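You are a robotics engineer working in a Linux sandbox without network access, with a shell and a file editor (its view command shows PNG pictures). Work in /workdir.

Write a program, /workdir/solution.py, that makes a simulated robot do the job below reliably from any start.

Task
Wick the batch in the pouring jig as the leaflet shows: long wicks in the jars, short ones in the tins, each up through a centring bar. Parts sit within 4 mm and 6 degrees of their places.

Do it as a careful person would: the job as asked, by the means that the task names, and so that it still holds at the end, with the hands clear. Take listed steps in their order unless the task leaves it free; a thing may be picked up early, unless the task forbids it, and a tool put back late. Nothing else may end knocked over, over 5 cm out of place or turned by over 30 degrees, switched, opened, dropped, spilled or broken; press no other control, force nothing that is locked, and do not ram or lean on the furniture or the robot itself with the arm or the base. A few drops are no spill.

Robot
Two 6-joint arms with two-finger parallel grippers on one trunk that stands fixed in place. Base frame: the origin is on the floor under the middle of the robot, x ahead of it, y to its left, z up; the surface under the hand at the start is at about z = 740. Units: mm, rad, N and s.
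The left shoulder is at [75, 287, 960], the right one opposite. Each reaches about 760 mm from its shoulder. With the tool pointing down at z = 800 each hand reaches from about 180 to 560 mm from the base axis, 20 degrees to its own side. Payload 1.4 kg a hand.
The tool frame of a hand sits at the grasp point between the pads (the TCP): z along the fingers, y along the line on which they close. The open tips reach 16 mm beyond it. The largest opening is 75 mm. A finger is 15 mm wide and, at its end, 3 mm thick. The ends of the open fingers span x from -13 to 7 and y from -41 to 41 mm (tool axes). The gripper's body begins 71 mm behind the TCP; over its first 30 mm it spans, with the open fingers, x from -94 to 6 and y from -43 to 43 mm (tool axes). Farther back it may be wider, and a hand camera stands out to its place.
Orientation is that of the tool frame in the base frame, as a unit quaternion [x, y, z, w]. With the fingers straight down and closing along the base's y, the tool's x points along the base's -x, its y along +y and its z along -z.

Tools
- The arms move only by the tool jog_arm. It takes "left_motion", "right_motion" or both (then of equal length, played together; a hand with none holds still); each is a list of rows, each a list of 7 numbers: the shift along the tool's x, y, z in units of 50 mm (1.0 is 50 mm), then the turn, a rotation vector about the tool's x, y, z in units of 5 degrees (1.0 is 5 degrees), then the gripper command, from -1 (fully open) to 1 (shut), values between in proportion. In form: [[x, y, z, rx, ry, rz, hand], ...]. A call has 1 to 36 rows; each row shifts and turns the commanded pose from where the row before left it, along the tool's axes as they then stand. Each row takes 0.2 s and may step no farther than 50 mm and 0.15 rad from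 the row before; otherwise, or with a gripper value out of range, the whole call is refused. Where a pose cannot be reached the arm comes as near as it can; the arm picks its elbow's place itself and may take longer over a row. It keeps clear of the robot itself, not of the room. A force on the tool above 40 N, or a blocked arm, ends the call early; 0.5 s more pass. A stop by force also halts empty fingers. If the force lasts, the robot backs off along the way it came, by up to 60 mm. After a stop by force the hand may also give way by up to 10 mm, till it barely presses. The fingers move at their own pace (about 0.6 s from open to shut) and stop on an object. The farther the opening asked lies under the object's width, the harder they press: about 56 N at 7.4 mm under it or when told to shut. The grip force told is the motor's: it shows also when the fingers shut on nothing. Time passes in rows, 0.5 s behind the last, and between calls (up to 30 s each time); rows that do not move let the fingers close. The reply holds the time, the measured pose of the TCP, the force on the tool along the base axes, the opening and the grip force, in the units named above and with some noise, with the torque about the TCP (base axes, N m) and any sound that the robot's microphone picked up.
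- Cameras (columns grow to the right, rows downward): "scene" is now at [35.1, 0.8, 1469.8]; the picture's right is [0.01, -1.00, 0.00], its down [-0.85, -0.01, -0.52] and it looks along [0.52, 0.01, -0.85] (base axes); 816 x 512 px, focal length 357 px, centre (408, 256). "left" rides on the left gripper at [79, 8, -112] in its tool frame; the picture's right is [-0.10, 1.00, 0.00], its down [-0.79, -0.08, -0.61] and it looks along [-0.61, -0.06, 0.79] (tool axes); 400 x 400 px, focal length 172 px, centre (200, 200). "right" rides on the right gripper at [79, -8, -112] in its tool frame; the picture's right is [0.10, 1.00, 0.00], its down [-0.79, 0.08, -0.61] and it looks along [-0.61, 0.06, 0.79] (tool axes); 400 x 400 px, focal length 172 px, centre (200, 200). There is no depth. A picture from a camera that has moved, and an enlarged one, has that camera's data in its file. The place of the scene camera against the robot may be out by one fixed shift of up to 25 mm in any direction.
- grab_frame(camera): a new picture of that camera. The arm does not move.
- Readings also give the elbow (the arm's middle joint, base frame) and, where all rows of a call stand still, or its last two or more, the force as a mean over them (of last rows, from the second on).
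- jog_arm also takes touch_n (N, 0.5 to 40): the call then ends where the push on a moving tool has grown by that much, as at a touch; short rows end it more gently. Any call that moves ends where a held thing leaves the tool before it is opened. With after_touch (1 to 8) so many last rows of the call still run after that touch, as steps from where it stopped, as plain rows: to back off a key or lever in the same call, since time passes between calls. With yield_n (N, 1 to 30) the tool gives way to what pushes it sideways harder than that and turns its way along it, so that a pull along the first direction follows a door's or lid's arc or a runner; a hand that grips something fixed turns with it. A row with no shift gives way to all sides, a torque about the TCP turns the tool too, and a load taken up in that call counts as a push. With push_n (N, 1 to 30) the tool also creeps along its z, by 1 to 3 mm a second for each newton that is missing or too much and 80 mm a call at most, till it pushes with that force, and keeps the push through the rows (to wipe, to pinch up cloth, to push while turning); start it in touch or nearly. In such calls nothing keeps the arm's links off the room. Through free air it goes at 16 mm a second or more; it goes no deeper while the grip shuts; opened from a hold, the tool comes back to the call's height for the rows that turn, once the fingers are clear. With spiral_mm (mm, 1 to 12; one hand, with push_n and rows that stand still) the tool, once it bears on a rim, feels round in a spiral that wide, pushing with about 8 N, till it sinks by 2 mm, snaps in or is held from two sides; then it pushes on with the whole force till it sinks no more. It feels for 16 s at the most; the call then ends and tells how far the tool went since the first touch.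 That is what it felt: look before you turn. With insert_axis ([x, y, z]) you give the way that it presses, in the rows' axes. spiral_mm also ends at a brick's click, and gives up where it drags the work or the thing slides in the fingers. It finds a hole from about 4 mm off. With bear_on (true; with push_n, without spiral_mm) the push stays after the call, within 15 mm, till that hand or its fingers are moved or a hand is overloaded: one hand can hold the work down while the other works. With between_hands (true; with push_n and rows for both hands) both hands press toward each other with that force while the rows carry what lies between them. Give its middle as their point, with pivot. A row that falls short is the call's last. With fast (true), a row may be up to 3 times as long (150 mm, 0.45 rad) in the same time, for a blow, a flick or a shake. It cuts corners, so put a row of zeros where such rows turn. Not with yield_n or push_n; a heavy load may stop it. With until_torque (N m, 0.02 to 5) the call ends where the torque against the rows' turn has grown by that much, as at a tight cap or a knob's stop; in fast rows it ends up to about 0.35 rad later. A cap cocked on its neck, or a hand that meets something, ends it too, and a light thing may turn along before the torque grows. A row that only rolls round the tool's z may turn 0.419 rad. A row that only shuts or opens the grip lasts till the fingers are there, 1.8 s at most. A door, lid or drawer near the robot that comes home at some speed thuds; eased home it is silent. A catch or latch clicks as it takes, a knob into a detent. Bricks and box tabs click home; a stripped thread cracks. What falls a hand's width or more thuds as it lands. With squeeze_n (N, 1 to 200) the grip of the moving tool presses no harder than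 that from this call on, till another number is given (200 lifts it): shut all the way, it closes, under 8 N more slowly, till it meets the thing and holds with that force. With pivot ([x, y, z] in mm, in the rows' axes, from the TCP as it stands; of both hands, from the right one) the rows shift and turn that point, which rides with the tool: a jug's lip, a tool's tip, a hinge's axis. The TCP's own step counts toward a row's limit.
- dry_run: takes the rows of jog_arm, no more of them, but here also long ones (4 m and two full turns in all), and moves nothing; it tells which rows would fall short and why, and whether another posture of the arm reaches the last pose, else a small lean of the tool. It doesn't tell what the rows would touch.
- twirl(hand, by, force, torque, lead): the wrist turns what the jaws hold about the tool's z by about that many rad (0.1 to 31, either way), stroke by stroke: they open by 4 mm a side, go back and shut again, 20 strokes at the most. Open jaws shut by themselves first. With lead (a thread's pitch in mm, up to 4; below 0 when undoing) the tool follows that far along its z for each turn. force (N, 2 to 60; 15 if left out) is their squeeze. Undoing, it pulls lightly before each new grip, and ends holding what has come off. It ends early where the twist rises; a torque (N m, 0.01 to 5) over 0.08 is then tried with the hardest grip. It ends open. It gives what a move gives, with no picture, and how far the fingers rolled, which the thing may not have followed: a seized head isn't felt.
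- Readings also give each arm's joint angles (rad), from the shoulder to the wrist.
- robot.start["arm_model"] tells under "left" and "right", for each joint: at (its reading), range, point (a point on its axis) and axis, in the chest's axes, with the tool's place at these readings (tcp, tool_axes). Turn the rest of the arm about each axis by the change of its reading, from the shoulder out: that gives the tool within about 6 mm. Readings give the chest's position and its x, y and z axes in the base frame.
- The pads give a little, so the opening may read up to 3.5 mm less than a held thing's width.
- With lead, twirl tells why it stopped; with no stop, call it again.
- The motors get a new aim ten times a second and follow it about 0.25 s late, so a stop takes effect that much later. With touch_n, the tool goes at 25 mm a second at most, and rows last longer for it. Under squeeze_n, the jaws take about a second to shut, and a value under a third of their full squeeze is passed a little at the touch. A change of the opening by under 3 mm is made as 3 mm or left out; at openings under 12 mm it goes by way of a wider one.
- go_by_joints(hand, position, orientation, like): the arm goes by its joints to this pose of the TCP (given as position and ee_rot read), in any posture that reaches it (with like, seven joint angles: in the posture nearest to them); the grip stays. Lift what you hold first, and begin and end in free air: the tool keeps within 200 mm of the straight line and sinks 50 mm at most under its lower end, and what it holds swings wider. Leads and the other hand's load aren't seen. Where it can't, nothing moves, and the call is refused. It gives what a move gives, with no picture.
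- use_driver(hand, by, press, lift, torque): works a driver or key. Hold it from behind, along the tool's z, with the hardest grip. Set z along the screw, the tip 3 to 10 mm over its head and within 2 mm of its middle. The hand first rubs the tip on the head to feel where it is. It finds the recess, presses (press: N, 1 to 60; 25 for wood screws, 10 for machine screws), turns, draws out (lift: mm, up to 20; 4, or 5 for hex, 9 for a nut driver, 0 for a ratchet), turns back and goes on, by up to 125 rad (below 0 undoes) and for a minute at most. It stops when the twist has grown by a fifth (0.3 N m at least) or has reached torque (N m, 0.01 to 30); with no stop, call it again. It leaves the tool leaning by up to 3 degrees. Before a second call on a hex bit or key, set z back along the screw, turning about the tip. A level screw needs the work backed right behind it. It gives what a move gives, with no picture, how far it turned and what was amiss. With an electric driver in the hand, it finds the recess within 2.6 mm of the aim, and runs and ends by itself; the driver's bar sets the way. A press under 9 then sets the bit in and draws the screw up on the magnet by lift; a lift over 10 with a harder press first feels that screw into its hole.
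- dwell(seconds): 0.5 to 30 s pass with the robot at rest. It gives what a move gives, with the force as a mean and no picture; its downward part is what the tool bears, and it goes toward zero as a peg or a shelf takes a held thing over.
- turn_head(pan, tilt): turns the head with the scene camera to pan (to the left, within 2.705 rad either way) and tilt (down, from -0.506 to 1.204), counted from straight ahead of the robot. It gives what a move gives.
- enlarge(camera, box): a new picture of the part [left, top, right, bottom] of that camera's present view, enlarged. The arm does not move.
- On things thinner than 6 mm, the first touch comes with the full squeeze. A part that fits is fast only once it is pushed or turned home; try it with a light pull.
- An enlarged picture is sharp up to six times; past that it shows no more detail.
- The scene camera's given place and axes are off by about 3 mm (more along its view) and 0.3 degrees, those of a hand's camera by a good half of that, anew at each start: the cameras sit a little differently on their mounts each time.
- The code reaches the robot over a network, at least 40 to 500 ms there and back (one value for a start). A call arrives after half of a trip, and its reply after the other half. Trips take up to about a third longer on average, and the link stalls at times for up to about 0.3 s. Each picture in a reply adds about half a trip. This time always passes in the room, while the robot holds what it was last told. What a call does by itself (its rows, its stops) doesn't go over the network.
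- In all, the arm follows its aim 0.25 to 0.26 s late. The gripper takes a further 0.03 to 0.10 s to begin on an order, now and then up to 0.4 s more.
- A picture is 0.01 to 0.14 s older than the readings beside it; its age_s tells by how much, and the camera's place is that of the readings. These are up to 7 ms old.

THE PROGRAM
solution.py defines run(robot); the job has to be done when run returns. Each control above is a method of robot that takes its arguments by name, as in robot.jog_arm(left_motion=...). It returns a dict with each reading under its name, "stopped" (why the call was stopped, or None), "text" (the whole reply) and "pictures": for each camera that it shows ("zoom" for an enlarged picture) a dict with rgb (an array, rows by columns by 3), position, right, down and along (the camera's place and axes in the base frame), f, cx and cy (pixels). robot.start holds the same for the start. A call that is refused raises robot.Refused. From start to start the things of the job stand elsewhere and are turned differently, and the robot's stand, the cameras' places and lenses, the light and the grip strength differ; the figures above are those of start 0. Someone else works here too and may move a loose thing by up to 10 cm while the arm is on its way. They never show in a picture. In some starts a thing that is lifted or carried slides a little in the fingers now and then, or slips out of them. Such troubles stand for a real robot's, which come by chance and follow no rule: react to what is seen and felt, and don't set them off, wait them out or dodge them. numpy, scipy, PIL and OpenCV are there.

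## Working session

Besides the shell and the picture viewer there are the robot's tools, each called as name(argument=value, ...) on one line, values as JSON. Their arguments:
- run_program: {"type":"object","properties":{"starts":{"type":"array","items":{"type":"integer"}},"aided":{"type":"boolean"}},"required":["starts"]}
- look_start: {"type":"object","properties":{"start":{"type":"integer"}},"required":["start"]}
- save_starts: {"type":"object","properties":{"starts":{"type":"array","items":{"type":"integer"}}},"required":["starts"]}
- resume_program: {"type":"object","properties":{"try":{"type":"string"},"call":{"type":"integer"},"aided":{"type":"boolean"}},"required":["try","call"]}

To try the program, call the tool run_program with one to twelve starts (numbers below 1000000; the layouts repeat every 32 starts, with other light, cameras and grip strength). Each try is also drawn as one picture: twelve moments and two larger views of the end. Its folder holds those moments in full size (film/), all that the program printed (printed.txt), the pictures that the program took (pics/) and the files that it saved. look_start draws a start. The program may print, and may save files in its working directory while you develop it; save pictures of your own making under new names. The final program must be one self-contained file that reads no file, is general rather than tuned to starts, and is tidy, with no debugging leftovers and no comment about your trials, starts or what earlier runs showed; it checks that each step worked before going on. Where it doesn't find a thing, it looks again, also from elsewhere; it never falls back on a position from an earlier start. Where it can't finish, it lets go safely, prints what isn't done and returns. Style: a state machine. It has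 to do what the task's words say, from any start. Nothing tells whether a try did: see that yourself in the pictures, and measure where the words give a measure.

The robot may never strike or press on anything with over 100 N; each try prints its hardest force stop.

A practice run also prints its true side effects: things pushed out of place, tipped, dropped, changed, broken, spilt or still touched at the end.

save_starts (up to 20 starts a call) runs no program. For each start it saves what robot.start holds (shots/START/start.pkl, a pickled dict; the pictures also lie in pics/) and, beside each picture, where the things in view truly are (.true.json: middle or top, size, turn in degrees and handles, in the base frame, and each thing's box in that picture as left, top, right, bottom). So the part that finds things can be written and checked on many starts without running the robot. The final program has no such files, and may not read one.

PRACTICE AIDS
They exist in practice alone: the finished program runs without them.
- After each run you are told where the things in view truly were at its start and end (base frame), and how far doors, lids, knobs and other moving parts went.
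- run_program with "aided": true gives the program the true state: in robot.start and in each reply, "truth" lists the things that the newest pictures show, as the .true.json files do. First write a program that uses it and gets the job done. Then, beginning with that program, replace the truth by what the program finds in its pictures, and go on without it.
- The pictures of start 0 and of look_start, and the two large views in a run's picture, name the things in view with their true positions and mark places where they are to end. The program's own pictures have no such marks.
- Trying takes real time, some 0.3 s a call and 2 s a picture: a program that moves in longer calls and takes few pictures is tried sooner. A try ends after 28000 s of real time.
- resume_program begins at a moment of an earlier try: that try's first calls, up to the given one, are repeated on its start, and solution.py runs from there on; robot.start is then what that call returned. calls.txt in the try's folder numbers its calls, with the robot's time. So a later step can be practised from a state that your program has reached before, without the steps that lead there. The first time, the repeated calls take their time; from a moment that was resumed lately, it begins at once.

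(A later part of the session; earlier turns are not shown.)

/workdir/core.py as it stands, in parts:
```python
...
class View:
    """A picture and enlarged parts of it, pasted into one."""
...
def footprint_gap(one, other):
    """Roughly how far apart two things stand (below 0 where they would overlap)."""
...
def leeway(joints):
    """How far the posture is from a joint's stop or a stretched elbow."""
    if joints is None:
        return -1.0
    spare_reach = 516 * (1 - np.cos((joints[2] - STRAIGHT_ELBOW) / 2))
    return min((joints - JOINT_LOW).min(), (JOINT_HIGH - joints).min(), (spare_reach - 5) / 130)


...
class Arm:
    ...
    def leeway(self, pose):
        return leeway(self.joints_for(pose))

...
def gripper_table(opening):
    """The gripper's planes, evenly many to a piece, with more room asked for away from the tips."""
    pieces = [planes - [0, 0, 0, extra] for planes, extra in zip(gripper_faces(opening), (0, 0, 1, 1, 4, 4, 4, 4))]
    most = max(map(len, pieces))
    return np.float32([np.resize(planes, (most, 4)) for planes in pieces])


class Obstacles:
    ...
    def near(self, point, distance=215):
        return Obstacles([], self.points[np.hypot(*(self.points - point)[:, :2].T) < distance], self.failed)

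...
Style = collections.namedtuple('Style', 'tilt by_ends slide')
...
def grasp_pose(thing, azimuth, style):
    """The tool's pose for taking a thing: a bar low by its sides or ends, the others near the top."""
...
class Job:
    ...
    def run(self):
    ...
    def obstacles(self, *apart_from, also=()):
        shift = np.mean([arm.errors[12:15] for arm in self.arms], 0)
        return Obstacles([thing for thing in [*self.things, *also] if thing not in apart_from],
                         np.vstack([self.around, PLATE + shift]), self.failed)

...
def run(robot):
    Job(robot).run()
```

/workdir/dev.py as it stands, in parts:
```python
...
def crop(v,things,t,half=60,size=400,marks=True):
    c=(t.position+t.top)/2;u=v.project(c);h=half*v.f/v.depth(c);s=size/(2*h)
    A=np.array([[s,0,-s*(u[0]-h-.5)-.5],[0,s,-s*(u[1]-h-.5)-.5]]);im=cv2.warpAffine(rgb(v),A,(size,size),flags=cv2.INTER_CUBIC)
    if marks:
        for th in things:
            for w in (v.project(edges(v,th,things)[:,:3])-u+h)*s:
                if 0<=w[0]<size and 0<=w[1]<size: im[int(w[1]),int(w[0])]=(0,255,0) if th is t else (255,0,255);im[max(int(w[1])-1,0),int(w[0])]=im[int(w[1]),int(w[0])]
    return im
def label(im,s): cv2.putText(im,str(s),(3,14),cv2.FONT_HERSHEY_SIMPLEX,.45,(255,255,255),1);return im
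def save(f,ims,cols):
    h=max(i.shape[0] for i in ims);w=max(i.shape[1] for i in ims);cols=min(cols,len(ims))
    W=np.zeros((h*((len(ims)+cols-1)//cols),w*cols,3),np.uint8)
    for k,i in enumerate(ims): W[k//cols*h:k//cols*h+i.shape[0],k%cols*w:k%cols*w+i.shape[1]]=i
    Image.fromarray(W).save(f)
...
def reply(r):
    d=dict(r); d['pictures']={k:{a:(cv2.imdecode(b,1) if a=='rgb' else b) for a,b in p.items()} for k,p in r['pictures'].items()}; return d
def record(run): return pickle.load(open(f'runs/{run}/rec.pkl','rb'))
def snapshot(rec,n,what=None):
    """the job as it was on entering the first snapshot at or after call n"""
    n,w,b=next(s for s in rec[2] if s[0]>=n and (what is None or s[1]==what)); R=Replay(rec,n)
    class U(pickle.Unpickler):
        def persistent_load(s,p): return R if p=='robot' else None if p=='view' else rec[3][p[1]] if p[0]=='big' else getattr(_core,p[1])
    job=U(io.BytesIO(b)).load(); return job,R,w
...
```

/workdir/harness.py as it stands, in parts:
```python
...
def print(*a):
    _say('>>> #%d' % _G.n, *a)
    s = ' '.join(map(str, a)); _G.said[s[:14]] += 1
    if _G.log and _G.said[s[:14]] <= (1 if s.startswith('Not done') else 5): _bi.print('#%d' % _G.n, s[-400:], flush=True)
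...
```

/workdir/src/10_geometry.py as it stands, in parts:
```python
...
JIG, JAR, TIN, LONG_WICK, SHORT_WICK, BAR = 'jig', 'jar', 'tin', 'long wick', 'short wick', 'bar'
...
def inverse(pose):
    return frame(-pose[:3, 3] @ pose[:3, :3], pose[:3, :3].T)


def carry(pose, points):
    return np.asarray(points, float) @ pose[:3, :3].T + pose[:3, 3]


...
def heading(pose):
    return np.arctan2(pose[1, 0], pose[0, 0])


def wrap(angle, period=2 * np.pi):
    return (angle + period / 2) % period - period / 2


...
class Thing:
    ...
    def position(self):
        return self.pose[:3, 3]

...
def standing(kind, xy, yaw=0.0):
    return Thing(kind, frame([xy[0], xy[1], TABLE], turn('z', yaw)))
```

run_program(starts=[17,48,13,14,2,9,20,24,26,23,15,25], aided=true)

```text
start 17: the program ran to its end; ended at 392 s after 240 calls; force stops 0; side effects: none; picture: runs/019_start17/film.png
truly, at the start (base frame, mm): amber jar middle [382.0, 188.0, 774.0], turned 132.0 degrees; long wick middle [606.0, 20.0, 789.0], turned -59.0 degrees; centring bar middle [188.0, 345.0, 748.0], turned 60.0 degrees; low tin middle [635.0, 231.0, 760.0], turned -15.0 degrees; short wick middle [289.0, 489.0, 775.0], turned -32.0 degrees; centring bar middle [239.0, 434.0, 748.0], turned 55.0 degrees; amber jar middle [424.0, 436.0, 774.0], turned 76.0 degrees; long wick middle [626.0, 63.0, 789.0], turned -71.0 degrees; centring bar middle [309.0, 267.0, 748.0], turned -122.0 degrees; low tin middle [554.0, 90.0, 760.0], turned 99.0 degrees; short wick middle [299.0, 345.0, 775.0], turned -84.0 degrees; centring bar middle [453.0, 117.0, 748.0], turned 71.0 degrees; amber jar middle [568.0, 377.0, 774.0], turned 9.0 degrees; long wick middle [779.0, 211.0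, 789.0], turned -80.0 degrees; centring bar middle [635.0, -41.0, 748.0], turned 35.0 degrees
truly, at the end (base frame, mm): amber jar middle [382.0, 188.0, 774.0], turned 132.0 degrees; long wick middle [606.0, 20.0, 789.0], turned -59.0 degrees; centring bar middle [188.0, 345.0, 748.0], turned 60.0 degrees; low tin middle [635.0, 231.0, 760.0], turned -15.0 degrees; short wick middle [289.0, 489.0, 775.0], turned -32.0 degrees; centring bar middle [239.0, 434.0, 748.0], turned 55.0 degrees; amber jar middle [424.0, 436.0, 774.0], turned 76.0 degrees; long wick middle [626.0, 63.0, 789.0], turned -71.0 degrees; centring bar middle [309.0, 267.0, 748.0], turned -122.0 degrees; low tin middle [554.0, 90.0, 760.0], turned 99.0 degrees; short wick middle [299.0, 345.0, 775.0], turned -84.0 degrees; centring bar middle [453.0, 117.0, 748.0], turned 71.0 degrees; amber jar middle [568.0, 377.0, 774.0], turned 9.0 degrees; long wick middle [779.0, 211.0, 789.0], turned -80.0 degrees; centring bar middle [635.0, -41.0, 748.0], turned 35.0 degrees
#25 Setback: the right hand does not see the jig
#44 Setback: the right hand does not see the jig
#63 Setback: the right hand does not see the jig
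#82 Setback: the right hand does not see the jig
#101 Setback: the right hand does not see the jig
#240 Not done: pocket 2 has no tin in place
#240 END t=388 real 420 cpu 44

start 48: the program ran to its end; ended at 1290 s after 730 calls; force stops 0; side effects: none; picture: runs/019_start48/film.png
truly, at the start (base frame, mm): amber jar middle [564.0, 160.0, 774.0], turned -23.0 degrees; long wick middle [251.0, -313.0, 789.0], turned -86.0 degrees; centring bar middle [531.0, 43.0, 748.0], turned -4.0 degrees; low tin middle [531.0, -341.0, 760.0], turned 54.0 degrees; short wick middle [304.0, -117.0, 775.0], turned -51.0 degrees; centring bar middle [217.0, 172.0, 748.0], turned 30.0 degrees; amber jar middle [533.0, -164.0, 774.0], turned -175.0 degrees; long wick middle [373.0, -349.0, 789.0], turned -97.0 degrees; centring bar middle [281.0, -15.0, 748.0], turned 7.0 degrees; low tin middle [530.0, -252.0, 760.0], turned 173.0 degrees; short wick middle [491.0, 88.0, 775.0], turned 55.0 degrees; centring bar middle [491.0, -7.0, 748.0], turned -9.0 degrees; amber jar middle [528.0, -83.0, 774.0], turned -84.0 degrees; long wick middle [433.0, -366.0, 789.0], turned -109.0 degrees; centring bar middle [294.0, -287.0, 748.0], turned 78.0 degrees; rotor vane middle [384.0, -454.0, 764.0], turned 90.0 degrees
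truly, at the end (base frame, mm): amber jar middle [385.0, 80.0, 787.0], turned -53.0 degrees; long wick middle [385.0, -80.0, 807.0], turned -142.0 degrees; centring bar middle [385.0, -81.0, 823.0], turned 1.0 degrees; low tin middle [385.0, 1.0, 773.0], turned 112.0 degrees; short wick middle [385.0, -160.0, 793.0], turned -54.0 degrees; centring bar middle [384.0, -240.0, 823.0], turned 0.0 degrees; amber jar middle [384.0, -240.0, 787.0], turned -159.0 degrees; centring bar middle [385.0, 82.0, 823.0], turned 180.0 degrees; low tin middle [385.0, -160.0, 773.0], turned 9.0 degrees; short wick middle [385.0, 1.0, 793.0], turned -111.0 degrees; centring bar middle [385.0, 1.0, 795.0], turned 0.0 degrees; amber jar middle [384.0, -80.0, 787.0], turned -69.0 degrees; centring bar middle [384.0, -160.0, 795.0], turned -179.0 degrees; rotor hub middle [290.0, -590.0, 755.0], turned -90.0 degrees; rotor vane middle [384.0, -572.0, 764.0], turned -90.0 degrees; rotor vane middle [384.0, -454.0, 764.0], turned 90.0 degrees
#77 Setback: the tin or a thing near it is not where it was
#118 Trying again: the tin is not over its place
#477 Setback: the bar is not between the fingers
#651 Trying again: the bar did not come down into its place
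#730 END t=1286 real 1412 cpu 95

start 13: the program ran to its end; ended at 971 s after 641 calls; force stops 0; side effects: none; picture: runs/019_start13/film.png
truly, at the start (base frame, mm): amber jar middle [592.0, 273.0, 774.0], turned 112.0 degrees; long wick middle [291.0, -182.0, 789.0], turned -104.0 degrees; centring bar middle [339.0, 324.0, 748.0], turned -19.0 degrees; low tin middle [536.0, -17.0, 760.0], turned -60.0 degrees; short wick middle [506.0, 203.0, 775.0], turned 24.0 degrees; centring bar middle [285.0, 150.0, 748.0], turned -17.0 degrees; amber jar middle [553.0, -129.0, 774.0], turned -62.0 degrees; long wick middle [365.0, -179.0, 789.0], turned -118.0 degrees; centring bar middle [285.0, 78.0, 748.0], turned 160.0 degrees; low tin middle [298.0, -271.0, 760.0], turned -67.0 degrees; short wick middle [597.0, 188.0, 775.0], turned -14.0 degrees; centring bar middle [265.0, 11.0, 748.0], turned 24.0 degrees; amber jar middle [515.0, 119.0, 774.0], turned -148.0 degrees; long wick middle [448.0, -219.0, 789.0], turned -78.0 degrees; centring bar middle [323.0, -130.0, 748.0], turned 14.0 degrees; rotor vane middle [434.0, -304.0, 764.0], turned 90.0 degrees
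truly, at the end (base frame, mm): amber jar middle [434.0, 70.0, 787.0], turned 67.0 degrees; long wick middle [434.0, 231.0, 807.0], turned 166.0 degrees; centring bar middle [434.0, 70.0, 823.0], turned 0.0 degrees; low tin middle [435.0, 151.0, 773.0], turned -105.0 degrees; short wick middle [435.0, -10.0, 793.0], turned -20.0 degrees; centring bar middle [435.0, -10.0, 795.0], turned -180.0 degrees; amber jar middle [434.0, -90.0, 787.0], turned -78.0 degrees; long wick middle [435.0, -90.0, 807.0], turned -97.0 degrees; centring bar middle [435.0, 151.0, 795.0], turned 180.0 degrees; low tin middle [435.0, -10.0, 773.0], turned 68.0 degrees; short wick middle [435.0, 151.0, 793.0], turned 149.0 degrees; centring bar middle [435.0, -90.0, 823.0], turned 1.0 degrees; amber jar middle [435.0, 231.0, 787.0], turned -133.0 degrees; long wick middle [435.0, 71.0, 807.0], turned -18.0 degrees; centring bar middle [434.0, 230.0, 823.0], turned 180.0 degrees; rotor hub middle [340.0, -440.0, 755.0], turned -90.0 degrees
#300 Trying again: the long wick was caught on its way down
#322 Trying again: the long wick was caught on its way down
#641 END t=968 real 1129 cpu 74

start 14: the program ran to its end; ended at 880 s after 639 calls; force stops 0; side effects: none; picture: runs/019_start14/film.png
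truly, at the start (base frame, mm): amber jar middle [518.0, 331.0, 774.0], turned 18.0 degrees; long wick middle [307.0, -205.0, 789.0], turned -119.0 degrees; centring bar middle [527.0, 220.0, 748.0], turned 78.0 degrees; low tin middle [488.0, 15.0, 760.0], turned 2.0 degrees; short wick middle [455.0, 230.0, 775.0], turned -120.0 degrees; centring bar middle [228.0, 143.0, 748.0], turned -108.0 degrees; amber jar middle [565.0, 121.0, 774.0], turned 92.0 degrees; long wick middle [363.0, -186.0, 789.0], turned -115.0 degrees; centring bar middle [232.0, 298.0, 748.0], turned 99.0 degrees; low tin middle [240.0, -160.0, 760.0], turned -12.0 degrees; short wick middle [434.0, 298.0, 775.0], turned 25.0 degrees; centring bar middle [272.0, 5.0, 748.0], turned 17.0 degrees; amber jar middle [467.0, -116.0, 774.0], turned 78.0 degrees; long wick middle [471.0, -216.0, 789.0], turned -111.0 degrees; centring bar middle [242.0, -60.0, 748.0], turned -31.0 degrees; rotor vane middle [384.0, -304.0, 764.0], turned 90.0 degrees
truly, at the end (base frame, mm): amber jar middle [384.0, 230.0, 787.0], turned -178.0 degrees; centring bar middle [384.0, -8.0, 795.0], turned 179.0 degrees; low tin middle [385.0, 150.0, 773.0], turned -176.0 degrees; short wick middle [385.0, -9.0, 793.0], turned 17.0 degrees; centring bar middle [385.0, 230.0, 823.0], turned 180.0 degrees; amber jar middle [384.0, 70.0, 787.0], turned 61.0 degrees; long wick middle [384.0, 71.0, 807.0], turned -56.0 degrees; centring bar middle [384.0, 151.0, 795.0], turned 180.0 degrees; low tin middle [385.0, -10.0, 773.0], turned 79.0 degrees; short wick middle [385.0, 150.0, 793.0], turned -49.0 degrees; centring bar middle [384.0, 69.0, 823.0], turned 180.0 degrees; amber jar middle [384.0, -90.0, 787.0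], turned 77.0 degrees; centring bar middle [385.0, -91.0, 823.0], turned 0.0 degrees; rotor hub middle [290.0, -440.0, 755.0], turned -90.0 degrees; rotor vane middle [384.0, -422.0, 764.0], turned -90.0 degrees; carousel base middle [400.0, -605.0, 757.0], turned -90.0 degrees
#639 END t=879 real 1035 cpu 86

start 2: the program ran to its end; ended at 941 s after 681 calls; force stops 0; side effects: none; picture: runs/019_start2/film.png
truly, at the start (base frame, mm): amber jar middle [234.0, 282.0, 774.0], turned 168.0 degrees; long wick middle [313.0, -283.0, 789.0], turned -84.0 degrees; centring bar middle [248.0, -7.0, 748.0], turned -113.0 degrees; low tin middle [236.0, -146.0, 760.0], turned -133.0 degrees; short wick middle [562.0, 91.0, 775.0], turned -172.0 degrees; centring bar middle [260.0, 109.0, 748.0], turned -83.0 degrees; amber jar middle [533.0, 222.0, 774.0], turned 61.0 degrees; long wick middle [333.0, -244.0, 789.0], turned -80.0 degrees; centring bar middle [329.0, -41.0, 748.0], turned -90.0 degrees; low tin middle [515.0, -169.0, 760.0], turned 87.0 degrees; short wick middle [499.0, 286.0, 775.0], turned -108.0 degrees; centring bar middle [548.0, -66.0, 748.0], turned 104.0 degrees; amber jar middle [475.0, 27.0, 774.0], turned -5.0 degrees; long wick middle [531.0, -248.0, 789.0], turned -71.0 degrees; centring bar middle [232.0, -291.0, 748.0], turned 73.0 degrees; rotor vane middle [384.0, -354.0, 764.0], turned 90.0 degrees
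truly, at the end (base frame, mm): amber jar middle [385.0, 181.0, 787.0], turned 64.0 degrees; centring bar middle [384.0, -59.0, 795.0], turned -180.0 degrees; low tin middle [385.0, 101.0, 773.0], turned 78.0 degrees; centring bar middle [386.0, 100.0, 795.0], turned 0.0 degrees; amber jar middle [385.0, 21.0, 787.0], turned 31.0 degrees; long wick middle [385.0, -140.0, 807.0], turned 140.0 degrees; centring bar middle [329.0, -41.0, 748.0], turned -90.0 degrees; low tin middle [385.0, -60.0, 773.0], turned 103.0 degrees; centring bar middle [385.0, -139.0, 823.0], turned -179.0 degrees; amber jar middle [385.0, -140.0, 787.0], turned -170.0 degrees; long wick middle [386.0, 180.0, 807.0], turned 23.0 degrees; centring bar middle [386.0, 20.0, 823.0], turned 0.0 degrees; rotor hub middle [290.0, -490.0, 755.0], turned -90.0 degrees; rotor vane middle [384.0, -472.0, 764.0], turned -90.0 degrees; rotor vane middle [384.0, -354.0, 764.0], turned 90.0 degrees; rotor vane middle [440.0, -472.0, 764.0], turned -90.0 degrees
#558 Setback: the bar or a thing near it is not where it was
#614 Setback: no hand can take the bar
#621 Setback: no hand can take the bar
#627 Setback: no hand can take the bar
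#633 Setback: no hand can take the bar
#639 Setback: no hand can take the bar
#681 Not done: pocket 1 has no bar in place
#681 END t=906 real 1133 cpu 96

start 9: the program ran to its end; ended at 1286 s after 755 calls; force stops 0; side effects: none; picture: runs/019_start9/film.png
truly, at the start (base frame, mm): amber jar middle [547.0, 186.0, 774.0], turned 57.0 degrees; long wick middle [340.0, -322.0, 789.0], turned -122.0 degrees; centring bar middle [358.0, 188.0, 748.0], turned 74.0 degrees; low tin middle [530.0, -145.0, 760.0], turned 158.0 degrees; short wick middle [575.0, 37.0, 775.0], turned -110.0 degrees; centring bar middle [248.0, 39.0, 748.0], turned -133.0 degrees; amber jar middle [494.0, 40.0, 774.0], turned -63.0 degrees; long wick middle [415.0, -371.0, 789.0], turned -129.0 degrees; centring bar middle [280.0, -86.0, 748.0], turned -21.0 degrees; low tin middle [474.0, -253.0, 760.0], turned 69.0 degrees; short wick middle [220.0, 210.0, 775.0], turned -26.0 degrees; centring bar middle [215.0, -458.0, 748.0], turned 142.0 degrees; amber jar middle [475.0, -40.0, 774.0], turned 1.0 degrees; long wick middle [459.0, -359.0, 789.0], turned -113.0 degrees; centring bar middle [283.0, -247.0, 748.0], turned -144.0 degrees; rotor vane middle [384.0, -454.0, 764.0], turned 90.0 degrees
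truly, at the end (base frame, mm): amber jar middle [384.0, 79.0, 787.0], turned -153.0 degrees; long wick middle [385.0, -240.0, 807.0], turned 139.0 degrees; centring bar middle [386.0, 0.0, 795.0], turned 0.0 degrees; low tin middle [386.0, -1.0, 773.0], turned 23.0 degrees; short wick middle [385.0, -161.0, 793.0], turned -107.0 degrees; centring bar middle [384.0, 81.0, 823.0], turned -1.0 degrees; amber jar middle [385.0, -79.0, 787.0], turned -79.0 degrees; long wick middle [385.0, -80.0, 807.0], turned 88.0 degrees; centring bar middle [385.0, -81.0, 823.0], turned 180.0 degrees; low tin middle [385.0, -160.0, 773.0], turned -154.0 degrees; short wick middle [386.0, -1.0, 793.0], turned -26.0 degrees; centring bar middle [215.0, -458.0, 748.0], turned 142.0 degrees; amber jar middle [384.0, -241.0, 787.0], turned 167.0 degrees; long wick middle [384.0, 79.0, 807.0], turned -40.0 degrees; centring bar middle [385.0, -162.0, 795.0], turned -180.0 degrees; rotor hub middle [290.0, -590.0, 755.0], turned -90.0 degrees
#361 Trying again: the long wick was caught on its way down
#450 Trying again: the bar did not go over the wick
#518 Setback: the bar is not between the fingers
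#618 Setback: the bar is not between the fingers
#631 Setback: the bar or a thing near it is not where it was
#644 Setback: the bar or a thing near it is not where it was
#657 Setback: the bar or a thing near it is not where it was
#755 Not done: pocket 5 has no bar in place
#755 END t=1283 real 1469 cpu 188

start 20: the program ran to its end; ended at 1068 s after 768 calls; force stops 0; side effects: none; picture: runs/019_start20/film.png
truly, at the start (base frame, mm): amber jar middle [486.0, -39.0, 774.0], turned -6.0 degrees; long wick middle [315.0, -240.0, 789.0], turned -90.0 degrees; centring bar middle [275.0, 138.0, 748.0], turned 63.0 degrees; low tin middle [562.0, -20.0, 760.0], turned -90.0 degrees; short wick middle [452.0, 155.0, 775.0], turned -92.0 degrees; centring bar middle [230.0, 12.0, 748.0], turned 111.0 degrees; amber jar middle [554.0, 131.0, 774.0], turned 116.0 degrees; long wick middle [475.0, -252.0, 789.0], turned -96.0 degrees; centring bar middle [565.0, 240.0, 748.0], turned 45.0 degrees; low tin middle [232.0, -126.0, 760.0], turned 41.0 degrees; short wick middle [456.0, 204.0, 775.0], turned -75.0 degrees; centring bar middle [211.0, -364.0, 748.0], turned 120.0 degrees; amber jar middle [556.0, -278.0, 774.0], turned -96.0 degrees; long wick middle [550.0, -182.0, 789.0], turned -113.0 degrees; centring bar middle [249.0, -226.0, 748.0], turned 133.0 degrees; rotor vane middle [384.0, -404.0, 764.0], turned 90.0 degrees
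truly, at the end (base frame, mm): amber jar middle [384.0, -30.0, 787.0], turned 9.0 degrees; centring bar middle [385.0, 51.0, 795.0], turned 180.0 degrees; low tin middle [386.0, -110.0, 773.0], turned -105.0 degrees; short wick middle [385.0, 50.0, 793.0], turned 28.0 degrees; centring bar middle [386.0, 129.0, 823.0], turned -177.0 degrees; amber jar middle [385.0, 130.0, 787.0], turned -95.0 degrees; centring bar middle [384.0, -29.0, 823.0], turned 0.0 degrees; low tin middle [385.0, 50.0, 773.0], turned 161.0 degrees; short wick middle [386.0, -110.0, 793.0], turned 46.0 degrees; centring bar middle [385.0, -191.0, 823.0], turned 180.0 degrees; amber jar middle [384.0, -190.0, 787.0], turned 114.0 degrees; long wick middle [386.0, 130.0, 807.0], turned -83.0 degrees; centring bar middle [385.0, -111.0, 795.0], turned 180.0 degrees; rotor hub middle [290.0, -540.0, 755.0], turned -90.0 degrees; rotor vane middle [384.0, -522.0, 764.0], turned -90.0 degrees; rotor vane middle [384.0, -404.0, 764.0], turned 90.0 degrees
#79 Setback: the tin is not between the fingers
#118 Trying again: the tin did not come down into its place
#136 Trying again: the tin did not come down into its place
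#579 Trying again: the bar did not come down into its place
#712 Trying again: the bar did not come down into its place
#735 Trying again: the bar did not come down into its place
#768 END t=1067 real 1280 cpu 91

start 24: the program ran to its end; ended at 939 s after 688 calls; force stops 0; side effects: none; picture: runs/019_start24/film.png
truly, at the start (base frame, mm): amber jar middle [563.0, 262.0, 774.0], turned -91.0 degrees; long wick middle [381.0, -181.0, 789.0], turned -115.0 degrees; centring bar middle [321.0, 206.0, 748.0], turned -35.0 degrees; low tin middle [534.0, -61.0, 760.0], turned 83.0 degrees; short wick middle [571.0, 97.0, 775.0], turned 97.0 degrees; centring bar middle [260.0, 74.0, 748.0], turned -89.0 degrees; amber jar middle [549.0, 347.0, 774.0], turned 178.0 degrees; long wick middle [502.0, -157.0, 789.0], turned -76.0 degrees; centring bar middle [597.0, 1.0, 748.0], turned 0.0 degrees; low tin middle [610.0, -170.0, 760.0], turned -118.0 degrees; short wick middle [398.0, 352.0, 775.0], turned -68.0 degrees; centring bar middle [322.0, 28.0, 748.0], turned -6.0 degrees; amber jar middle [508.0, 180.0, 774.0], turned 162.0 degrees; long wick middle [625.0, -89.0, 789.0], turned -102.0 degrees; centring bar middle [352.0, -94.0, 748.0], turned -87.0 degrees; rotor hub middle [340.0, -440.0, 755.0], turned -90.0 degrees
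truly, at the end (base frame, mm): amber jar middle [434.0, 230.0, 787.0], turned -121.0 degrees; long wick middle [434.0, 230.0, 807.0], turned -72.0 degrees; centring bar middle [434.0, 231.0, 823.0], turned 0.0 degrees; low tin middle [434.0, 151.0, 773.0], turned 98.0 degrees; short wick middle [434.0, -11.0, 793.0], turned 83.0 degrees; centring bar middle [434.0, 151.0, 795.0], turned 0.0 degrees; amber jar middle [435.0, 69.0, 787.0], turned 133.0 degrees; long wick middle [435.0, -90.0, 807.0], turned -47.0 degrees; centring bar middle [434.0, -9.0, 795.0], turned -180.0 degrees; low tin middle [434.0, -10.0, 773.0], turned -162.0 degrees; short wick middle [434.0, 151.0, 793.0], turned -83.0 degrees; centring bar middle [436.0, -91.0, 823.0], turned 0.0 degrees; amber jar middle [435.0, -89.0, 787.0], turned 132.0 degrees; long wick middle [435.0, 70.0, 807.0], turned 175.0 degrees; centring bar middle [436.0, 70.0, 823.0], turned 0.0 degrees; rotor hub middle [340.0, -440.0, 755.0], turned -90.0 degrees
#224 Trying again: the jar is not over its place
#688 END t=938 real 1110 cpu 87

start 26: the program ran to its end; ended at 538 s after 465 calls; force stops 0; side effects: none; picture: runs/019_start26/film.png
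truly, at the start (base frame, mm): amber jar middle [462.0, 226.0, 774.0], turned -84.0 degrees; long wick middle [335.0, -250.0, 789.0], turned -103.0 degrees; centring bar middle [619.0, 281.0, 748.0], turned -18.0 degrees; low tin middle [517.0, -70.0, 760.0], turned -28.0 degrees; short wick middle [571.0, 192.0, 775.0], turned -106.0 degrees; centring bar middle [225.0, 111.0, 748.0], turned 76.0 degrees; amber jar middle [565.0, 22.0, 774.0], turned -89.0 degrees; long wick middle [451.0, -166.0, 789.0], turned -81.0 degrees; centring bar middle [469.0, 128.0, 748.0], turned 76.0 degrees; low tin middle [519.0, -175.0, 760.0], turned -5.0 degrees; short wick middle [525.0, 250.0, 775.0], turned 10.0 degrees; centring bar middle [209.0, -301.0, 748.0], turned -155.0 degrees; amber jar middle [472.0, 27.0, 774.0], turned -65.0 degrees; long wick middle [448.0, -226.0, 789.0], turned -83.0 degrees; centring bar middle [240.0, -156.0, 748.0], turned 34.0 degrees; rotor vane middle [384.0, -354.0, 764.0], turned 90.0 degrees
truly, at the end (base frame, mm): amber jar middle [384.0, 180.0, 787.0], turned -99.0 degrees; long wick middle [384.0, -140.0, 807.0], turned -89.0 degrees; centring bar middle [619.0, 281.0, 748.0], turned -18.0 degrees; low tin middle [385.0, -60.0, 773.0], turned 2.0 degrees; short wick middle [386.0, 100.0, 793.0], turned 41.0 degrees; centring bar middle [225.0, 111.0, 748.0], turned 76.0 degrees; amber jar middle [385.0, -139.0, 787.0], turned -119.0 degrees; long wick middle [451.0, -166.0, 789.0], turned -81.0 degrees; centring bar middle [469.0, 128.0, 748.0], turned 76.0 degrees; low tin middle [385.0, 100.0, 773.0], turned -141.0 degrees; short wick middle [385.0, -60.0, 793.0], turned -16.0 degrees; centring bar middle [209.0, -301.0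, 748.0], turned -155.0 degrees; amber jar middle [384.0, 20.0, 787.0], turned -65.0 degrees; long wick middle [384.0, 19.0, 807.0], turned 144.0 degrees; centring bar middle [240.0, -156.0, 748.0], turned 34.0 degrees; rotor hub middle [290.0, -490.0, 755.0], turned -90.0 degrees
#67 Trying again: the tin did not come down into its place
#266 Setback: no short wick is in view
#379 Trying again: the long wick was caught on its way down
#398 Setback: no long wick is in view
#405 Setback: no long wick is in view
#411 Setback: no long wick is in view
#417 Setback: no long wick is in view
#423 Setback: no long wick is in view
#465 Not done: pocket 1 has no long wick in place
#465 END t=512 real 679 cpu 72

start 23: the program ran to its end; ended at 1028 s after 656 calls; force stops 0; side effects: none; picture: runs/019_start23/film.png
truly, at the start (base frame, mm): amber jar middle [600.0, 109.0, 774.0], turned -123.0 degrees; long wick middle [349.0, -117.0, 789.0], turned -104.0 degrees; centring bar middle [389.0, 304.0, 748.0], turned -10.0 degrees; low tin middle [635.0, -1.0, 760.0], turned 69.0 degrees; short wick middle [414.0, 196.0, 775.0], turned -168.0 degrees; centring bar middle [356.0, 195.0, 748.0], turned 58.0 degrees; amber jar middle [651.0, 313.0, 774.0], turned 46.0 degrees; long wick middle [434.0, -120.0, 789.0], turned -76.0 degrees; centring bar middle [350.0, 98.0, 748.0], turned 5.0 degrees; low tin middle [662.0, -93.0, 760.0], turned 95.0 degrees; short wick middle [574.0, 389.0, 775.0], turned 106.0 degrees; centring bar middle [394.0, 8.0, 748.0], turned -34.0 degrees; amber jar middle [563.0, 238.0, 774.0], turned -94.0 degrees; long wick middle [481.0, -139.0, 789.0], turned -72.0 degrees; centring bar middle [391.0, -70.0, 748.0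], turned 172.0 degrees; rotor hub middle [390.0, -390.0, 755.0], turned -90.0 degrees
truly, at the end (base frame, mm): amber jar middle [484.0, 120.0, 787.0], turned -149.0 degrees; long wick middle [485.0, 280.0, 807.0], turned -75.0 degrees; centring bar middle [485.0, 120.0, 823.0], turned 0.0 degrees; low tin middle [486.0, 40.0, 773.0], turned 71.0 degrees; short wick middle [486.0, 200.0, 793.0], turned -151.0 degrees; centring bar middle [485.0, 200.0, 795.0], turned 0.0 degrees; amber jar middle [484.0, -40.0, 787.0], turned 16.0 degrees; long wick middle [485.0, 119.0, 807.0], turned -43.0 degrees; centring bar middle [486.0, 39.0, 795.0], turned 0.0 degrees; low tin middle [485.0, 201.0, 773.0], turned 125.0 degrees; short wick middle [487.0, 40.0, 793.0], turned 61.0 degrees; centring bar middle [485.0, 280.0, 823.0], turned 0.0 degrees; amber jar middle [484.0, 280.0, 787.0], turned -124.0 degrees; long wick middle [484.0, -40.0, 807.0], turned 109.0 degrees; centring bar middle [485.0, -41.0, 823.0], turned -180.0 degrees; rotor hub middle [390.0, -390.0, 755.0], turned -90.0 degrees
#63 Trying again: the tin did not come down into its place
#465 Trying again: the bar did not go over the wick
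#553 Trying again: the bar did not come down into its place
#656 END t=1025 real 1163 cpu 77

start 15: the program ran to its end; ended at 1027 s after 751 calls; force stops 0; side effects: none; picture: runs/019_start15/film.png
truly, at the start (base frame, mm): amber jar middle [620.0, 175.0, 774.0], turned 161.0 degrees; long wick middle [410.0, -242.0, 789.0], turned -124.0 degrees; centring bar middle [421.0, 226.0, 748.0], turned -81.0 degrees; low tin middle [588.0, -18.0, 760.0], turned -59.0 degrees; short wick middle [314.0, 290.0, 775.0], turned 144.0 degrees; centring bar middle [359.0, 154.0, 748.0], turned 18.0 degrees; amber jar middle [464.0, 320.0, 774.0], turned 70.0 degrees; long wick middle [409.0, -166.0, 789.0], turned -98.0 degrees; centring bar middle [382.0, 63.0, 748.0], turned 30.0 degrees; low tin middle [583.0, -182.0, 760.0], turned -121.0 degrees; short wick middle [607.0, 75.0, 775.0], turned -19.0 degrees; centring bar middle [308.0, -52.0, 748.0], turned 75.0 degrees; amber jar middle [613.0, 262.0, 774.0], turned 85.0 degrees; long wick middle [492.0, -276.0, 789.0], turned -80.0 degrees; centring bar middle [346.0, -190.0, 748.0], turned 98.0 degrees; rotor hub middle [390.0, -490.0, 755.0], turned -90.0 degrees
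truly, at the end (base frame, mm): amber jar middle [484.0, -140.0, 787.0], turned 147.0 degrees; centring bar middle [484.0, 179.0, 823.0], turned -179.0 degrees; low tin middle [486.0, 100.0, 773.0], turned -104.0 degrees; short wick middle [486.0, 100.0, 793.0], turned -100.0 degrees; centring bar middle [485.0, 21.0, 823.0], turned 0.0 degrees; amber jar middle [484.0, 180.0, 787.0], turned -125.0 degrees; long wick middle [484.0, 179.0, 807.0], turned 136.0 degrees; centring bar middle [486.0, 100.0, 795.0], turned 0.0 degrees; low tin middle [485.0, -60.0, 773.0], turned -90.0 degrees; centring bar middle [485.0, -58.0, 795.0], turned 0.0 degrees; amber jar middle [485.0, 20.0, 787.0], turned 41.0 degrees; centring bar middle [485.0, -141.0, 823.0], turned 0.0 degrees; rotor hub middle [390.0, -490.0, 755.0], turned -90.0 degrees; rotor vane middle [484.0, -472.0, 764.0], turned -90.0 degrees; rotor vane middle [484.0, -354.0, 764.0], turned 90.0 degrees; carousel base middle [500.0, -655.0, 757.0], turned -90.0 degrees
#70 Trying again: the tin did not come down into its place
#714 Trying again: the bar is not over the wick
#751 END t=1025 real 1204 cpu 84

start 25: the program ran to its end; ended at 953 s after 675 calls; force stops 0; side effects: none; picture: runs/019_start25/film.png
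truly, at the start (base frame, mm): amber jar middle [515.0, 241.0, 774.0], turned 64.0 degrees; long wick middle [245.0, -262.0, 789.0], turned -70.0 degrees; centring bar middle [355.0, 139.0, 748.0], turned 122.0 degrees; low tin middle [534.0, -182.0, 760.0], turned -62.0 degrees; short wick middle [250.0, 235.0, 775.0], turned -55.0 degrees; centring bar middle [268.0, 74.0, 748.0], turned -8.0 degrees; amber jar middle [514.0, 147.0, 774.0], turned 96.0 degrees; long wick middle [470.0, -326.0, 789.0], turned -96.0 degrees; centring bar middle [333.0, -31.0, 748.0], turned -13.0 degrees; low tin middle [536.0, -7.0, 760.0], turned 168.0 degrees; short wick middle [351.0, 245.0, 775.0], turned -36.0 degrees; centring bar middle [304.0, -95.0, 748.0], turned 7.0 degrees; amber jar middle [638.0, 167.0, 774.0], turned -90.0 degrees; long wick middle [578.0, -283.0, 789.0], turned -68.0 degrees; centring bar middle [310.0, -239.0, 748.0], turned 100.0 degrees; rotor vane middle [434.0, -404.0, 764.0], turned 90.0 degrees
truly, at the end (base frame, mm): amber jar middle [436.0, -30.0, 787.0], turned 19.0 degrees; long wick middle [436.0, -30.0, 807.0], turned -143.0 degrees; centring bar middle [436.0, -29.0, 823.0], turned 180.0 degrees; low tin middle [435.0, -110.0, 773.0], turned 147.0 degrees; short wick middle [435.0, 49.0, 793.0], turned -25.0 degrees; centring bar middle [434.0, 130.0, 823.0], turned 0.0 degrees; amber jar middle [435.0, 131.0, 787.0], turned 96.0 degrees; long wick middle [435.0, -190.0, 807.0], turned -65.0 degrees; centring bar middle [436.0, -190.0, 823.0], turned 0.0 degrees; low tin middle [435.0, 49.0, 773.0], turned 123.0 degrees; short wick middle [435.0, -110.0, 793.0], turned -148.0 degrees; centring bar middle [435.0, 50.0, 795.0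], turned 0.0 degrees; amber jar middle [435.0, -191.0, 787.0], turned -136.0 degrees; centring bar middle [434.0, -111.0, 795.0], turned 0.0 degrees; rotor hub middle [340.0, -540.0, 755.0], turned -90.0 degrees; rotor vane middle [434.0, -522.0, 764.0], turned -90.0 degrees
#582 Trying again: the bar did not come down into its place
#606 Trying again: the bar did not come down into its place
#622 Trying again: the bar did not go over the wick
#636 Trying again: the bar did not go over the wick
#675 END t=951 real 1146 cpu 84
```

```bash
cd /workdir
head -24 runs/019_start17/log.txt | cut -c1-150; echo; grep -n "SURVEY\|CHOOSE" runs/019_start26/log.txt | head -16 | cut -c1-150; echo; grep "SURVEY\|CHOOSE bar" runs/019_start2/log.txt | head -9| cut -c1-150; echo;  sed -n '/#50[0-9] t=/,/#53/p;/#60[0-9] t=/,/#645/p' runs/019_start9/log.txt | cut -c1-200 | head -40
```

```text
#12 SURVEY {'jar': 3, 'tin': 2, 'bar': 4, 'short wick': 2, 'long wick': 3} [0, 0, 0, 0, 0]
  #15 cal left [-2.1  2.2 -0.9 -0.4  2.7  2.5]
  #18 cal left [-2.3 -1.5 -2.3 -0.6  0.8  0.1]
  #21 cal left [ 1.  -3.3 -1.1 -0.   0.3 -0.2]
  #24 cal left [-1.   1.4  0.6 -0.1 -0.3  0.3]
>>> #25 Setback: the right hand does not see the jig
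#31 SURVEY {'jar': 3, 'tin': 2, 'bar': 4, 'short wick': 2, 'long wick': 3} [0, 0, 0, 0, 0]
  #34 cal left [ 0.4  1.  -0.7 -0.2 -0.  -0. ]
  #37 cal left [-0.4 -1.6  0.   0.1  0.2 -0. ]
  #40 cal left [-0.1 -1.6 -0.4  0.1 -0.  -0.1]
  #43 cal left [-0.2  1.   0.4 -0.1 -0.1  0.2]
>>> #44 Setback: the right hand does not see the jig
#50 SURVEY {'jar': 3, 'tin': 2, 'bar': 4, 'short wick': 2, 'long wick': 3} [0, 0, 0, 0, 0]
  #53 cal left [ 0.5  0.7 -0.4 -0.1 -0.  -0. ]
  #56 cal left [-0.2 -1.2  0.4  0.1  0.2 -0. ]
  #59 cal left [-0.2 -1.1 -0.7  0.1 -0.  -0.2]
  #62 cal left [-0.3  0.7  0.5 -0.2 -0.1  0.2]
>>> #63 Setback: the right hand does not see the jig
#69 SURVEY {'jar': 3, 'tin': 2, 'bar': 4, 'short wick': 2, 'long wick': 3} [0, 0, 0, 0, 0]
  #72 cal left [ 0.4  1.2 -0.3 -0.1  0.  -0. ]
  #75 cal left [-0.  -1.4  0.2  0.1  0.2 -0. ]
  #78 cal left [-0.2 -0.8 -0.2  0.  -0.  -0.1]
  #81 cal left [-0.3  0.7  0.5 -0.  -0.1  0.3]
>>> #82 Setback: the right hand does not see the jig

1:#12 SURVEY {'jar': 3, 'tin': 2, 'bar': 5, 'short wick': 1, 'long wick': 3} [0, 0, 0, 0, 0]
10:#38 t=57 CHOOSE tin at [ 513.4 -168. ] -> 1 right tilt 0 az -60/165 open 74 gap 13/6
28:#87 t=122 CHOOSE tin at [510.7 -63.6] -> 3 right tilt 0 az -75/-45 open 74 gap 14/6
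40:#128 t=175 CHOOSE jar at [455.1 232.6] -> 0 left tilt 0 az -90/-105 open 74 gap 18/29
52:#158 t=218 CHOOSE jar at [465.8  33.2] -> 2 left tilt 0 az -135/-135 open 74 gap 18/17
64:#190 t=254 CHOOSE jar at [559.4  28.6] -> 4 left tilt 32 az -30/-60 open 74 gap 32/24
76:#232 t=302 CHOOSE short wick at [566.  198.6] -> 1 left tilt -12 az -120/30 open 30 gap 37/10
92:#273 SURVEY {'bar': 5, 'short wick': 1, 'long wick': 2} [1, 2, 1, 1, 1]
93:#273 t=350 CHOOSE short wick at [519.  257.3] -> 3 left tilt 0 az 90/60 open 30 gap 60/10
109:#314 t=400 CHOOSE long wick at [ 330.6 -243.6] -> 4 right tilt 0 az -75/-60 open 30 gap 58/9
124:#347 t=445 CHOOSE long wick at [ 443.7 -219.9] -> 2 right tilt 0 az 105/-30 open 30 gap 19/9
148:#405 SURVEY {'bar': 5} [1, 2, 2, 2, 2]
150:#411 SURVEY {'bar': 5} [1, 2, 2, 2, 2]
152:#417 SURVEY {'bar': 5} [1, 2, 2, 2, 2]
154:#423 SURVEY {'bar': 5} [1, 2, 2, 2, 2]
156:#429 SURVEY {'bar': 5} [1, 2, 2, 2, 2]

#12 SURVEY {'jar': 3, 'tin': 2, 'bar': 5, 'short wick': 2, 'long wick': 3} [0, 0, 0, 0, 0]
#424 t=634 CHOOSE bar at [248.2 102.4] -> 1 left tilt 0 az -83/-0 open 40 gap 33/23
#459 t=680 CHOOSE bar at [236.3 -13.3] -> 3 right tilt 0 az 67/-0 open 40 gap 19/23
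#506 t=748 CHOOSE bar at [ 219.3 -298. ] -> 2 right tilt 0 az 73/-0 open 40 gap 11/38
#551 t=809 CHOOSE bar at [534.5 -72.7] -> 0 left tilt 44 az -76/-0 open 40 gap 26/50
#565 SURVEY {'bar': 2} [2, 3, 3, 3, 2]
#565 t=833 CHOOSE bar at [492.5 -30.7] -> 4 right tilt 0 az -73/-0 open 40 gap 36/38
#621 SURVEY {'bar': 1} [2, 3, 3, 3, 3]
#627 SURVEY {'bar': 1} [2, 3, 3, 3, 3]

#506 t=849 CHOOSE bar at [ 227.  -455.4] -> 4 right tilt 0 az -38/0 open 40 gap 8/38
  #510 part True s=1.0 loc [ 0.2 -0.2  1.3  0.4 -0.5 -0.2] |  true-est [ 0.6 -0.4 -0. ] tilt 0/0.0 yaw 0.3
  #513 part True s=0.83 loc [-0.2  0.3  0.7  0.  -0.1  0.1] |  true-est [ 1.4 -0.3 -0. ] tilt 0/0.0 yaw 0.2
  #515 settle True n=1 from [ 1.5  0.6 -0.4] to [ 0.9 -0.  -0.4  0.2  0.  -0. ]
  #518 part False s=0.0 loc FAILED |  true-est [-3.1 -9.2 -0. ] tilt 0/0.0 yaw -1.7
>>> #518 Setback: the bar is not between the fingers
#525 SURVEY {'bar': 3} [2, 3, 2, 3, 2]
#525 t=874 CHOOSE bar at [292.3 -84.2] -> 2 right tilt 8 az 159/0 open 40 gap 9/38
  #529 part True s=0.91 loc [ 0.2 -0.  -0.6 -0.  -0.5 -0.2] |  true-est [-0.2 -0.1 -0. ] tilt 0/0.0 yaw 0.1
  #532 part True s=1.0 loc [ 1.  -0.6  0.1 -0.  -0.2 -0.1] |  true-est [-0.1 -0.1 -0. ] tilt 0/0.0 yaw 0.2
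#607 t=1019 CHOOSE bar at [ 226.9 -455.4] -> 4 right tilt 0 az -38/0 open 40 gap 8/38
  #611 part True s=1.0 loc [ 0.4 -0.1  1.2  0.3 -0.6 -0.2] |  true-est [ 0.2 -0.2 -0. ] tilt 0/0.0 yaw 0.2
  #614 part True s=0.85 loc [-0.1  0.3  0.6  0.  -0.1  0.1] |  true-est [ 1.4 -0.2 -0. ] tilt 0/0.0 yaw 0.2
  #615 settle True n=0 from [-0.1 -1.   0.1] to [-0.1 -1.   0.1  0.2  0.3 -0.3]
  #618 part False s=0.0 loc FAILED |  true-est [-8.   2.5 -0. ] tilt 0/0.0 yaw -1.0
>>> #618 Setback: the bar is not between the fingers
#625 SURVEY {'bar': 1} [3, 3, 3, 3, 2]
#625 t=1049 CHOOSE bar at [ 227.  -455.4] -> [ 280.  -103.9  740. ] right tilt 0 az -38/90 SLIDE open 40 gap 7/28
  #628 part True s=0.94 loc [ 0.3 -0.1  0.7  0.3 -0.5 -0.1] |  true-est [ 0.6 -0.1 -0. ] tilt 0/0.0 yaw 0.2
  #631 part False s=0.0 loc FAILED |  true-est [ 1.2 -0.6 -0. ] tilt 0/0.0 yaw 0.6
>>> #631 Setback: the bar or a thing near it is not where it was
#638 SURVEY {'bar': 1} [3, 3, 3, 3, 2]
#638 t=1072 CHOOSE bar at [ 227.  -455.4] -> [ 280.  -103.9  740. ] right tilt 0 az -38/90 SLIDE open 40 gap 7/28
  #641 part True s=0.93 loc [ 0.5 -0.4  0.8  0.2 -0.5 -0. ] |  true-est [-0.1  0.  -0. ] tilt 0/0.0 yaw 0.2
  #644 part False s=0.0 loc FAILED |  true-est [ 1.4 -0.3 -0. ] tilt 0/0.0 yaw 0.6
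>>> #644 Setback: the bar or a thing near it is not where it was
#651 SURVEY {'bar': 1} [3, 3, 3, 3, 2]
#651 t=1095 CHOOSE bar at [ 226.9 -455.4] -> [ 280.  -103.9  740. ] right tilt 0 az -38/90 SLIDE open 40 gap 7/28
  #654 part True s=0.93 loc [ 0.5 -0.2  0.6  0.2 -0.5 -0. ] |  true-est [-0.1  0.2 -0. ] tilt 0/0.0 yaw 0.2
  #657 part False s=0.0 loc FAILED |  true-est [ 1.2 -0.3 -0. ] tilt 0/0.0 yaw 0.5
>>> #657 Setback: the bar or a thing near it is not where it was
#664 SURVEY {'bar': 1} [3, 3, 3, 3, 2]
#664 t=1118 CHOOSE bar at [ 226.9 -455.4] -> [ 280.  -103.9  740. ] right tilt 0 az -38/90 SLIDE open 40 gap 7/28
  #667 part True s=0.91 loc [ 0.2 -0.2  0.9  0.2 -0.5 -0. ] |  true-est [-0.1  0.7 -0. ] tilt 0/0.0 yaw 0.1
  #670 part False s=0.0 loc FAILED |  true-est [ 1.3 -0.  -0. ] tilt 0/0.0 yaw 0.2
>>> #670 Setback: the bar or a thing near it is not where it was
#677 SURVEY {'bar': 1} [3, 3, 3, 3, 2]
#677 t=1140 CHOOSE bar at [ 227.  -455.4] -> [ 280.  -103.9  740. ] right tilt 0 az -38/90 SLIDE open 40 gap 7/28
  #680 part True s=0.96 loc [ 0.3 -0.1  0.6  0.2 -0.4 -0. ] |  true-est [ 0.1  0.2 -0. ] tilt 0/0.0 yaw 0.1
  #683 part False s=0.0 loc FAILED |  true-est [-8.9  9.3 -0. ] tilt 0/0.0 yaw 1.0
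```

```bash
cd /workdir && export OMP_NUM_THREADS=1 OPENBLAS_NUM_THREADS=1 && python - <<'E'
from dev import *
def P(run,n,s=400):
    rec=record(run); im=next(iter(reply(rec[1][n-1][2])['pictures'].values()))['rgb']; return label(cv2.resize(im,(s*im.shape[1]//im.shape[0],s),interpolation=cv2.INTER_AREA),f'{run[9:]} #{n}')
a=[P('019_start9',n) for n in (512,517,518,630)]
def head(run,n,c,half=110):
    rec=record(run); job,R,_=snapshot(rec,n,'survey'); n=R.n
    while not (rec[1][n][0]=='enlarge' and rec[1][n][1]['camera']=='scene'): n+=1
    v=View([reply(l[2])['pictures']['zoom'] for l in rec[1][n:n+6]])
    return label(crop(v,[],standing(TIN,c),half),run[9:])
a+=[head('019_start26',0,(520,250)),head('019_start26',0,(450,-180)),head('019_start26',398,(450,-166)),head('019_start17',0,(200,360))]
save('v/m.png',a,4)
E
python - <<'E'
import sys; sys.path.insert(0,'/workdir')
import os; os.chdir('/workdir')
from dev import *
rec=record('019_start2'); job,R,_=snapshot(rec,30,'choose'); print(job.jig.position,[a.errors[12:15] for a in job.arms])
bar=min(job.loose,key=lambda p:np.linalg.norm(p.position[:2]-(320,-45))); print(bar.position,np.degrees(heading(bar.pose)),footprint_gap(bar,job.jig))
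ob=job.obstacles(bar).near(bar.position); PN=['tipA','tipB','finA','finB','body','wrist','beam','cam']
for t in (-24,-12,0,8,16,24,32):
  for az in (0,np.pi):
    pose=grasp_pose(bar,heading(bar.pose)+np.pi/2+az,Style(np.radians(t),True,0))
    T=gripper_table(75); d=(T[...,:3]@np.float32(carry(inverse(pose),ob.points)).T+T[...,3:]).max(1).min(1)
    print(t,round(np.degrees(wrap(heading(bar.pose)+np.pi/2+az))),[round(float(a.leeway(pose)),2) for a in job.arms],d.round(1))
E
```

```text
[372.99  12.84 740.  ] [array([-18.41,  -8.79,  -2.14]), array([-6.13, -3.58,  0.05])]
[317.71 -48.05 740.  ] 89.61752392756554 0.017229866650033898
-24 180 [-0.01, -0.09] [-1.  -0.5  6.9 14.4  8.3 19.8 71.5 91. ]
-24 0 [-1.0, 0.35] [-2.5 -2.4 -0.5  0.1 -9.9  4.8 70.  88.6]
-12 180 [-0.05, -0.15] [-1.  -0.5 15.  15.1 22.9 49.5 75.2 71.6]
-12 0 [0.21, 0.62] [-1.5 -2.3  6.9  6.2  6.5 25.9 84.7 71.5]
0 180 [-0.12, -0.22] [-0.5 -0.1 12.  12.  45.5 73.2 58.6 48.2]
0 0 [0.48, 0.88] [-1.3 -2.3 12.  12.  20.8 51.5 72.4 55. ]
8 180 [-0.17, -0.28] [-1.8 -1.3 10.5 10.4 56.1 79.5 41.3 33.6]
8 0 [0.66, 1.03] [-0.9 -2.3 14.9 14.9 35.8 69.8 57.3 37. ]
16 180 [-0.23, -0.34] [-2.3 -1.3  9.1  8.9 48.5 77.2 26.4 21.5]
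16 0 [0.83, 1.08] [-0.3 -0.7 17.8 17.6 39.2 61.7 39.6 13.2]
24 180 [-0.29, -0.41] [-2.3 -1.3  8.2  7.4 41.9 68.4 20.  13.8]
24 0 [0.99, 0.97] [ 1.6  1.2 20.4 20.3 32.8 53.8 19.5  4.2]
32 180 [-0.37, -0.49] [-2.3 -1.3  6.3  5.9 35.6 61.  20.3 13.8]
32 0 [1.09, 0.86] [ 3.1  2.6 22.9 22.7 27.2 46.7  9.3 -2.9]Traceback (most recent call last):
  File "<stdin>", line 10, in <module>
  File "<stdin>", line 6, in head
  File "/workdir/dev.py", line 57, in snapshot
    job=U(io.BytesIO(b)).load(); return job,R,w
          ~~~~~~~~~~^^^
TypeError: a bytes-like object is required, not 'str'
```

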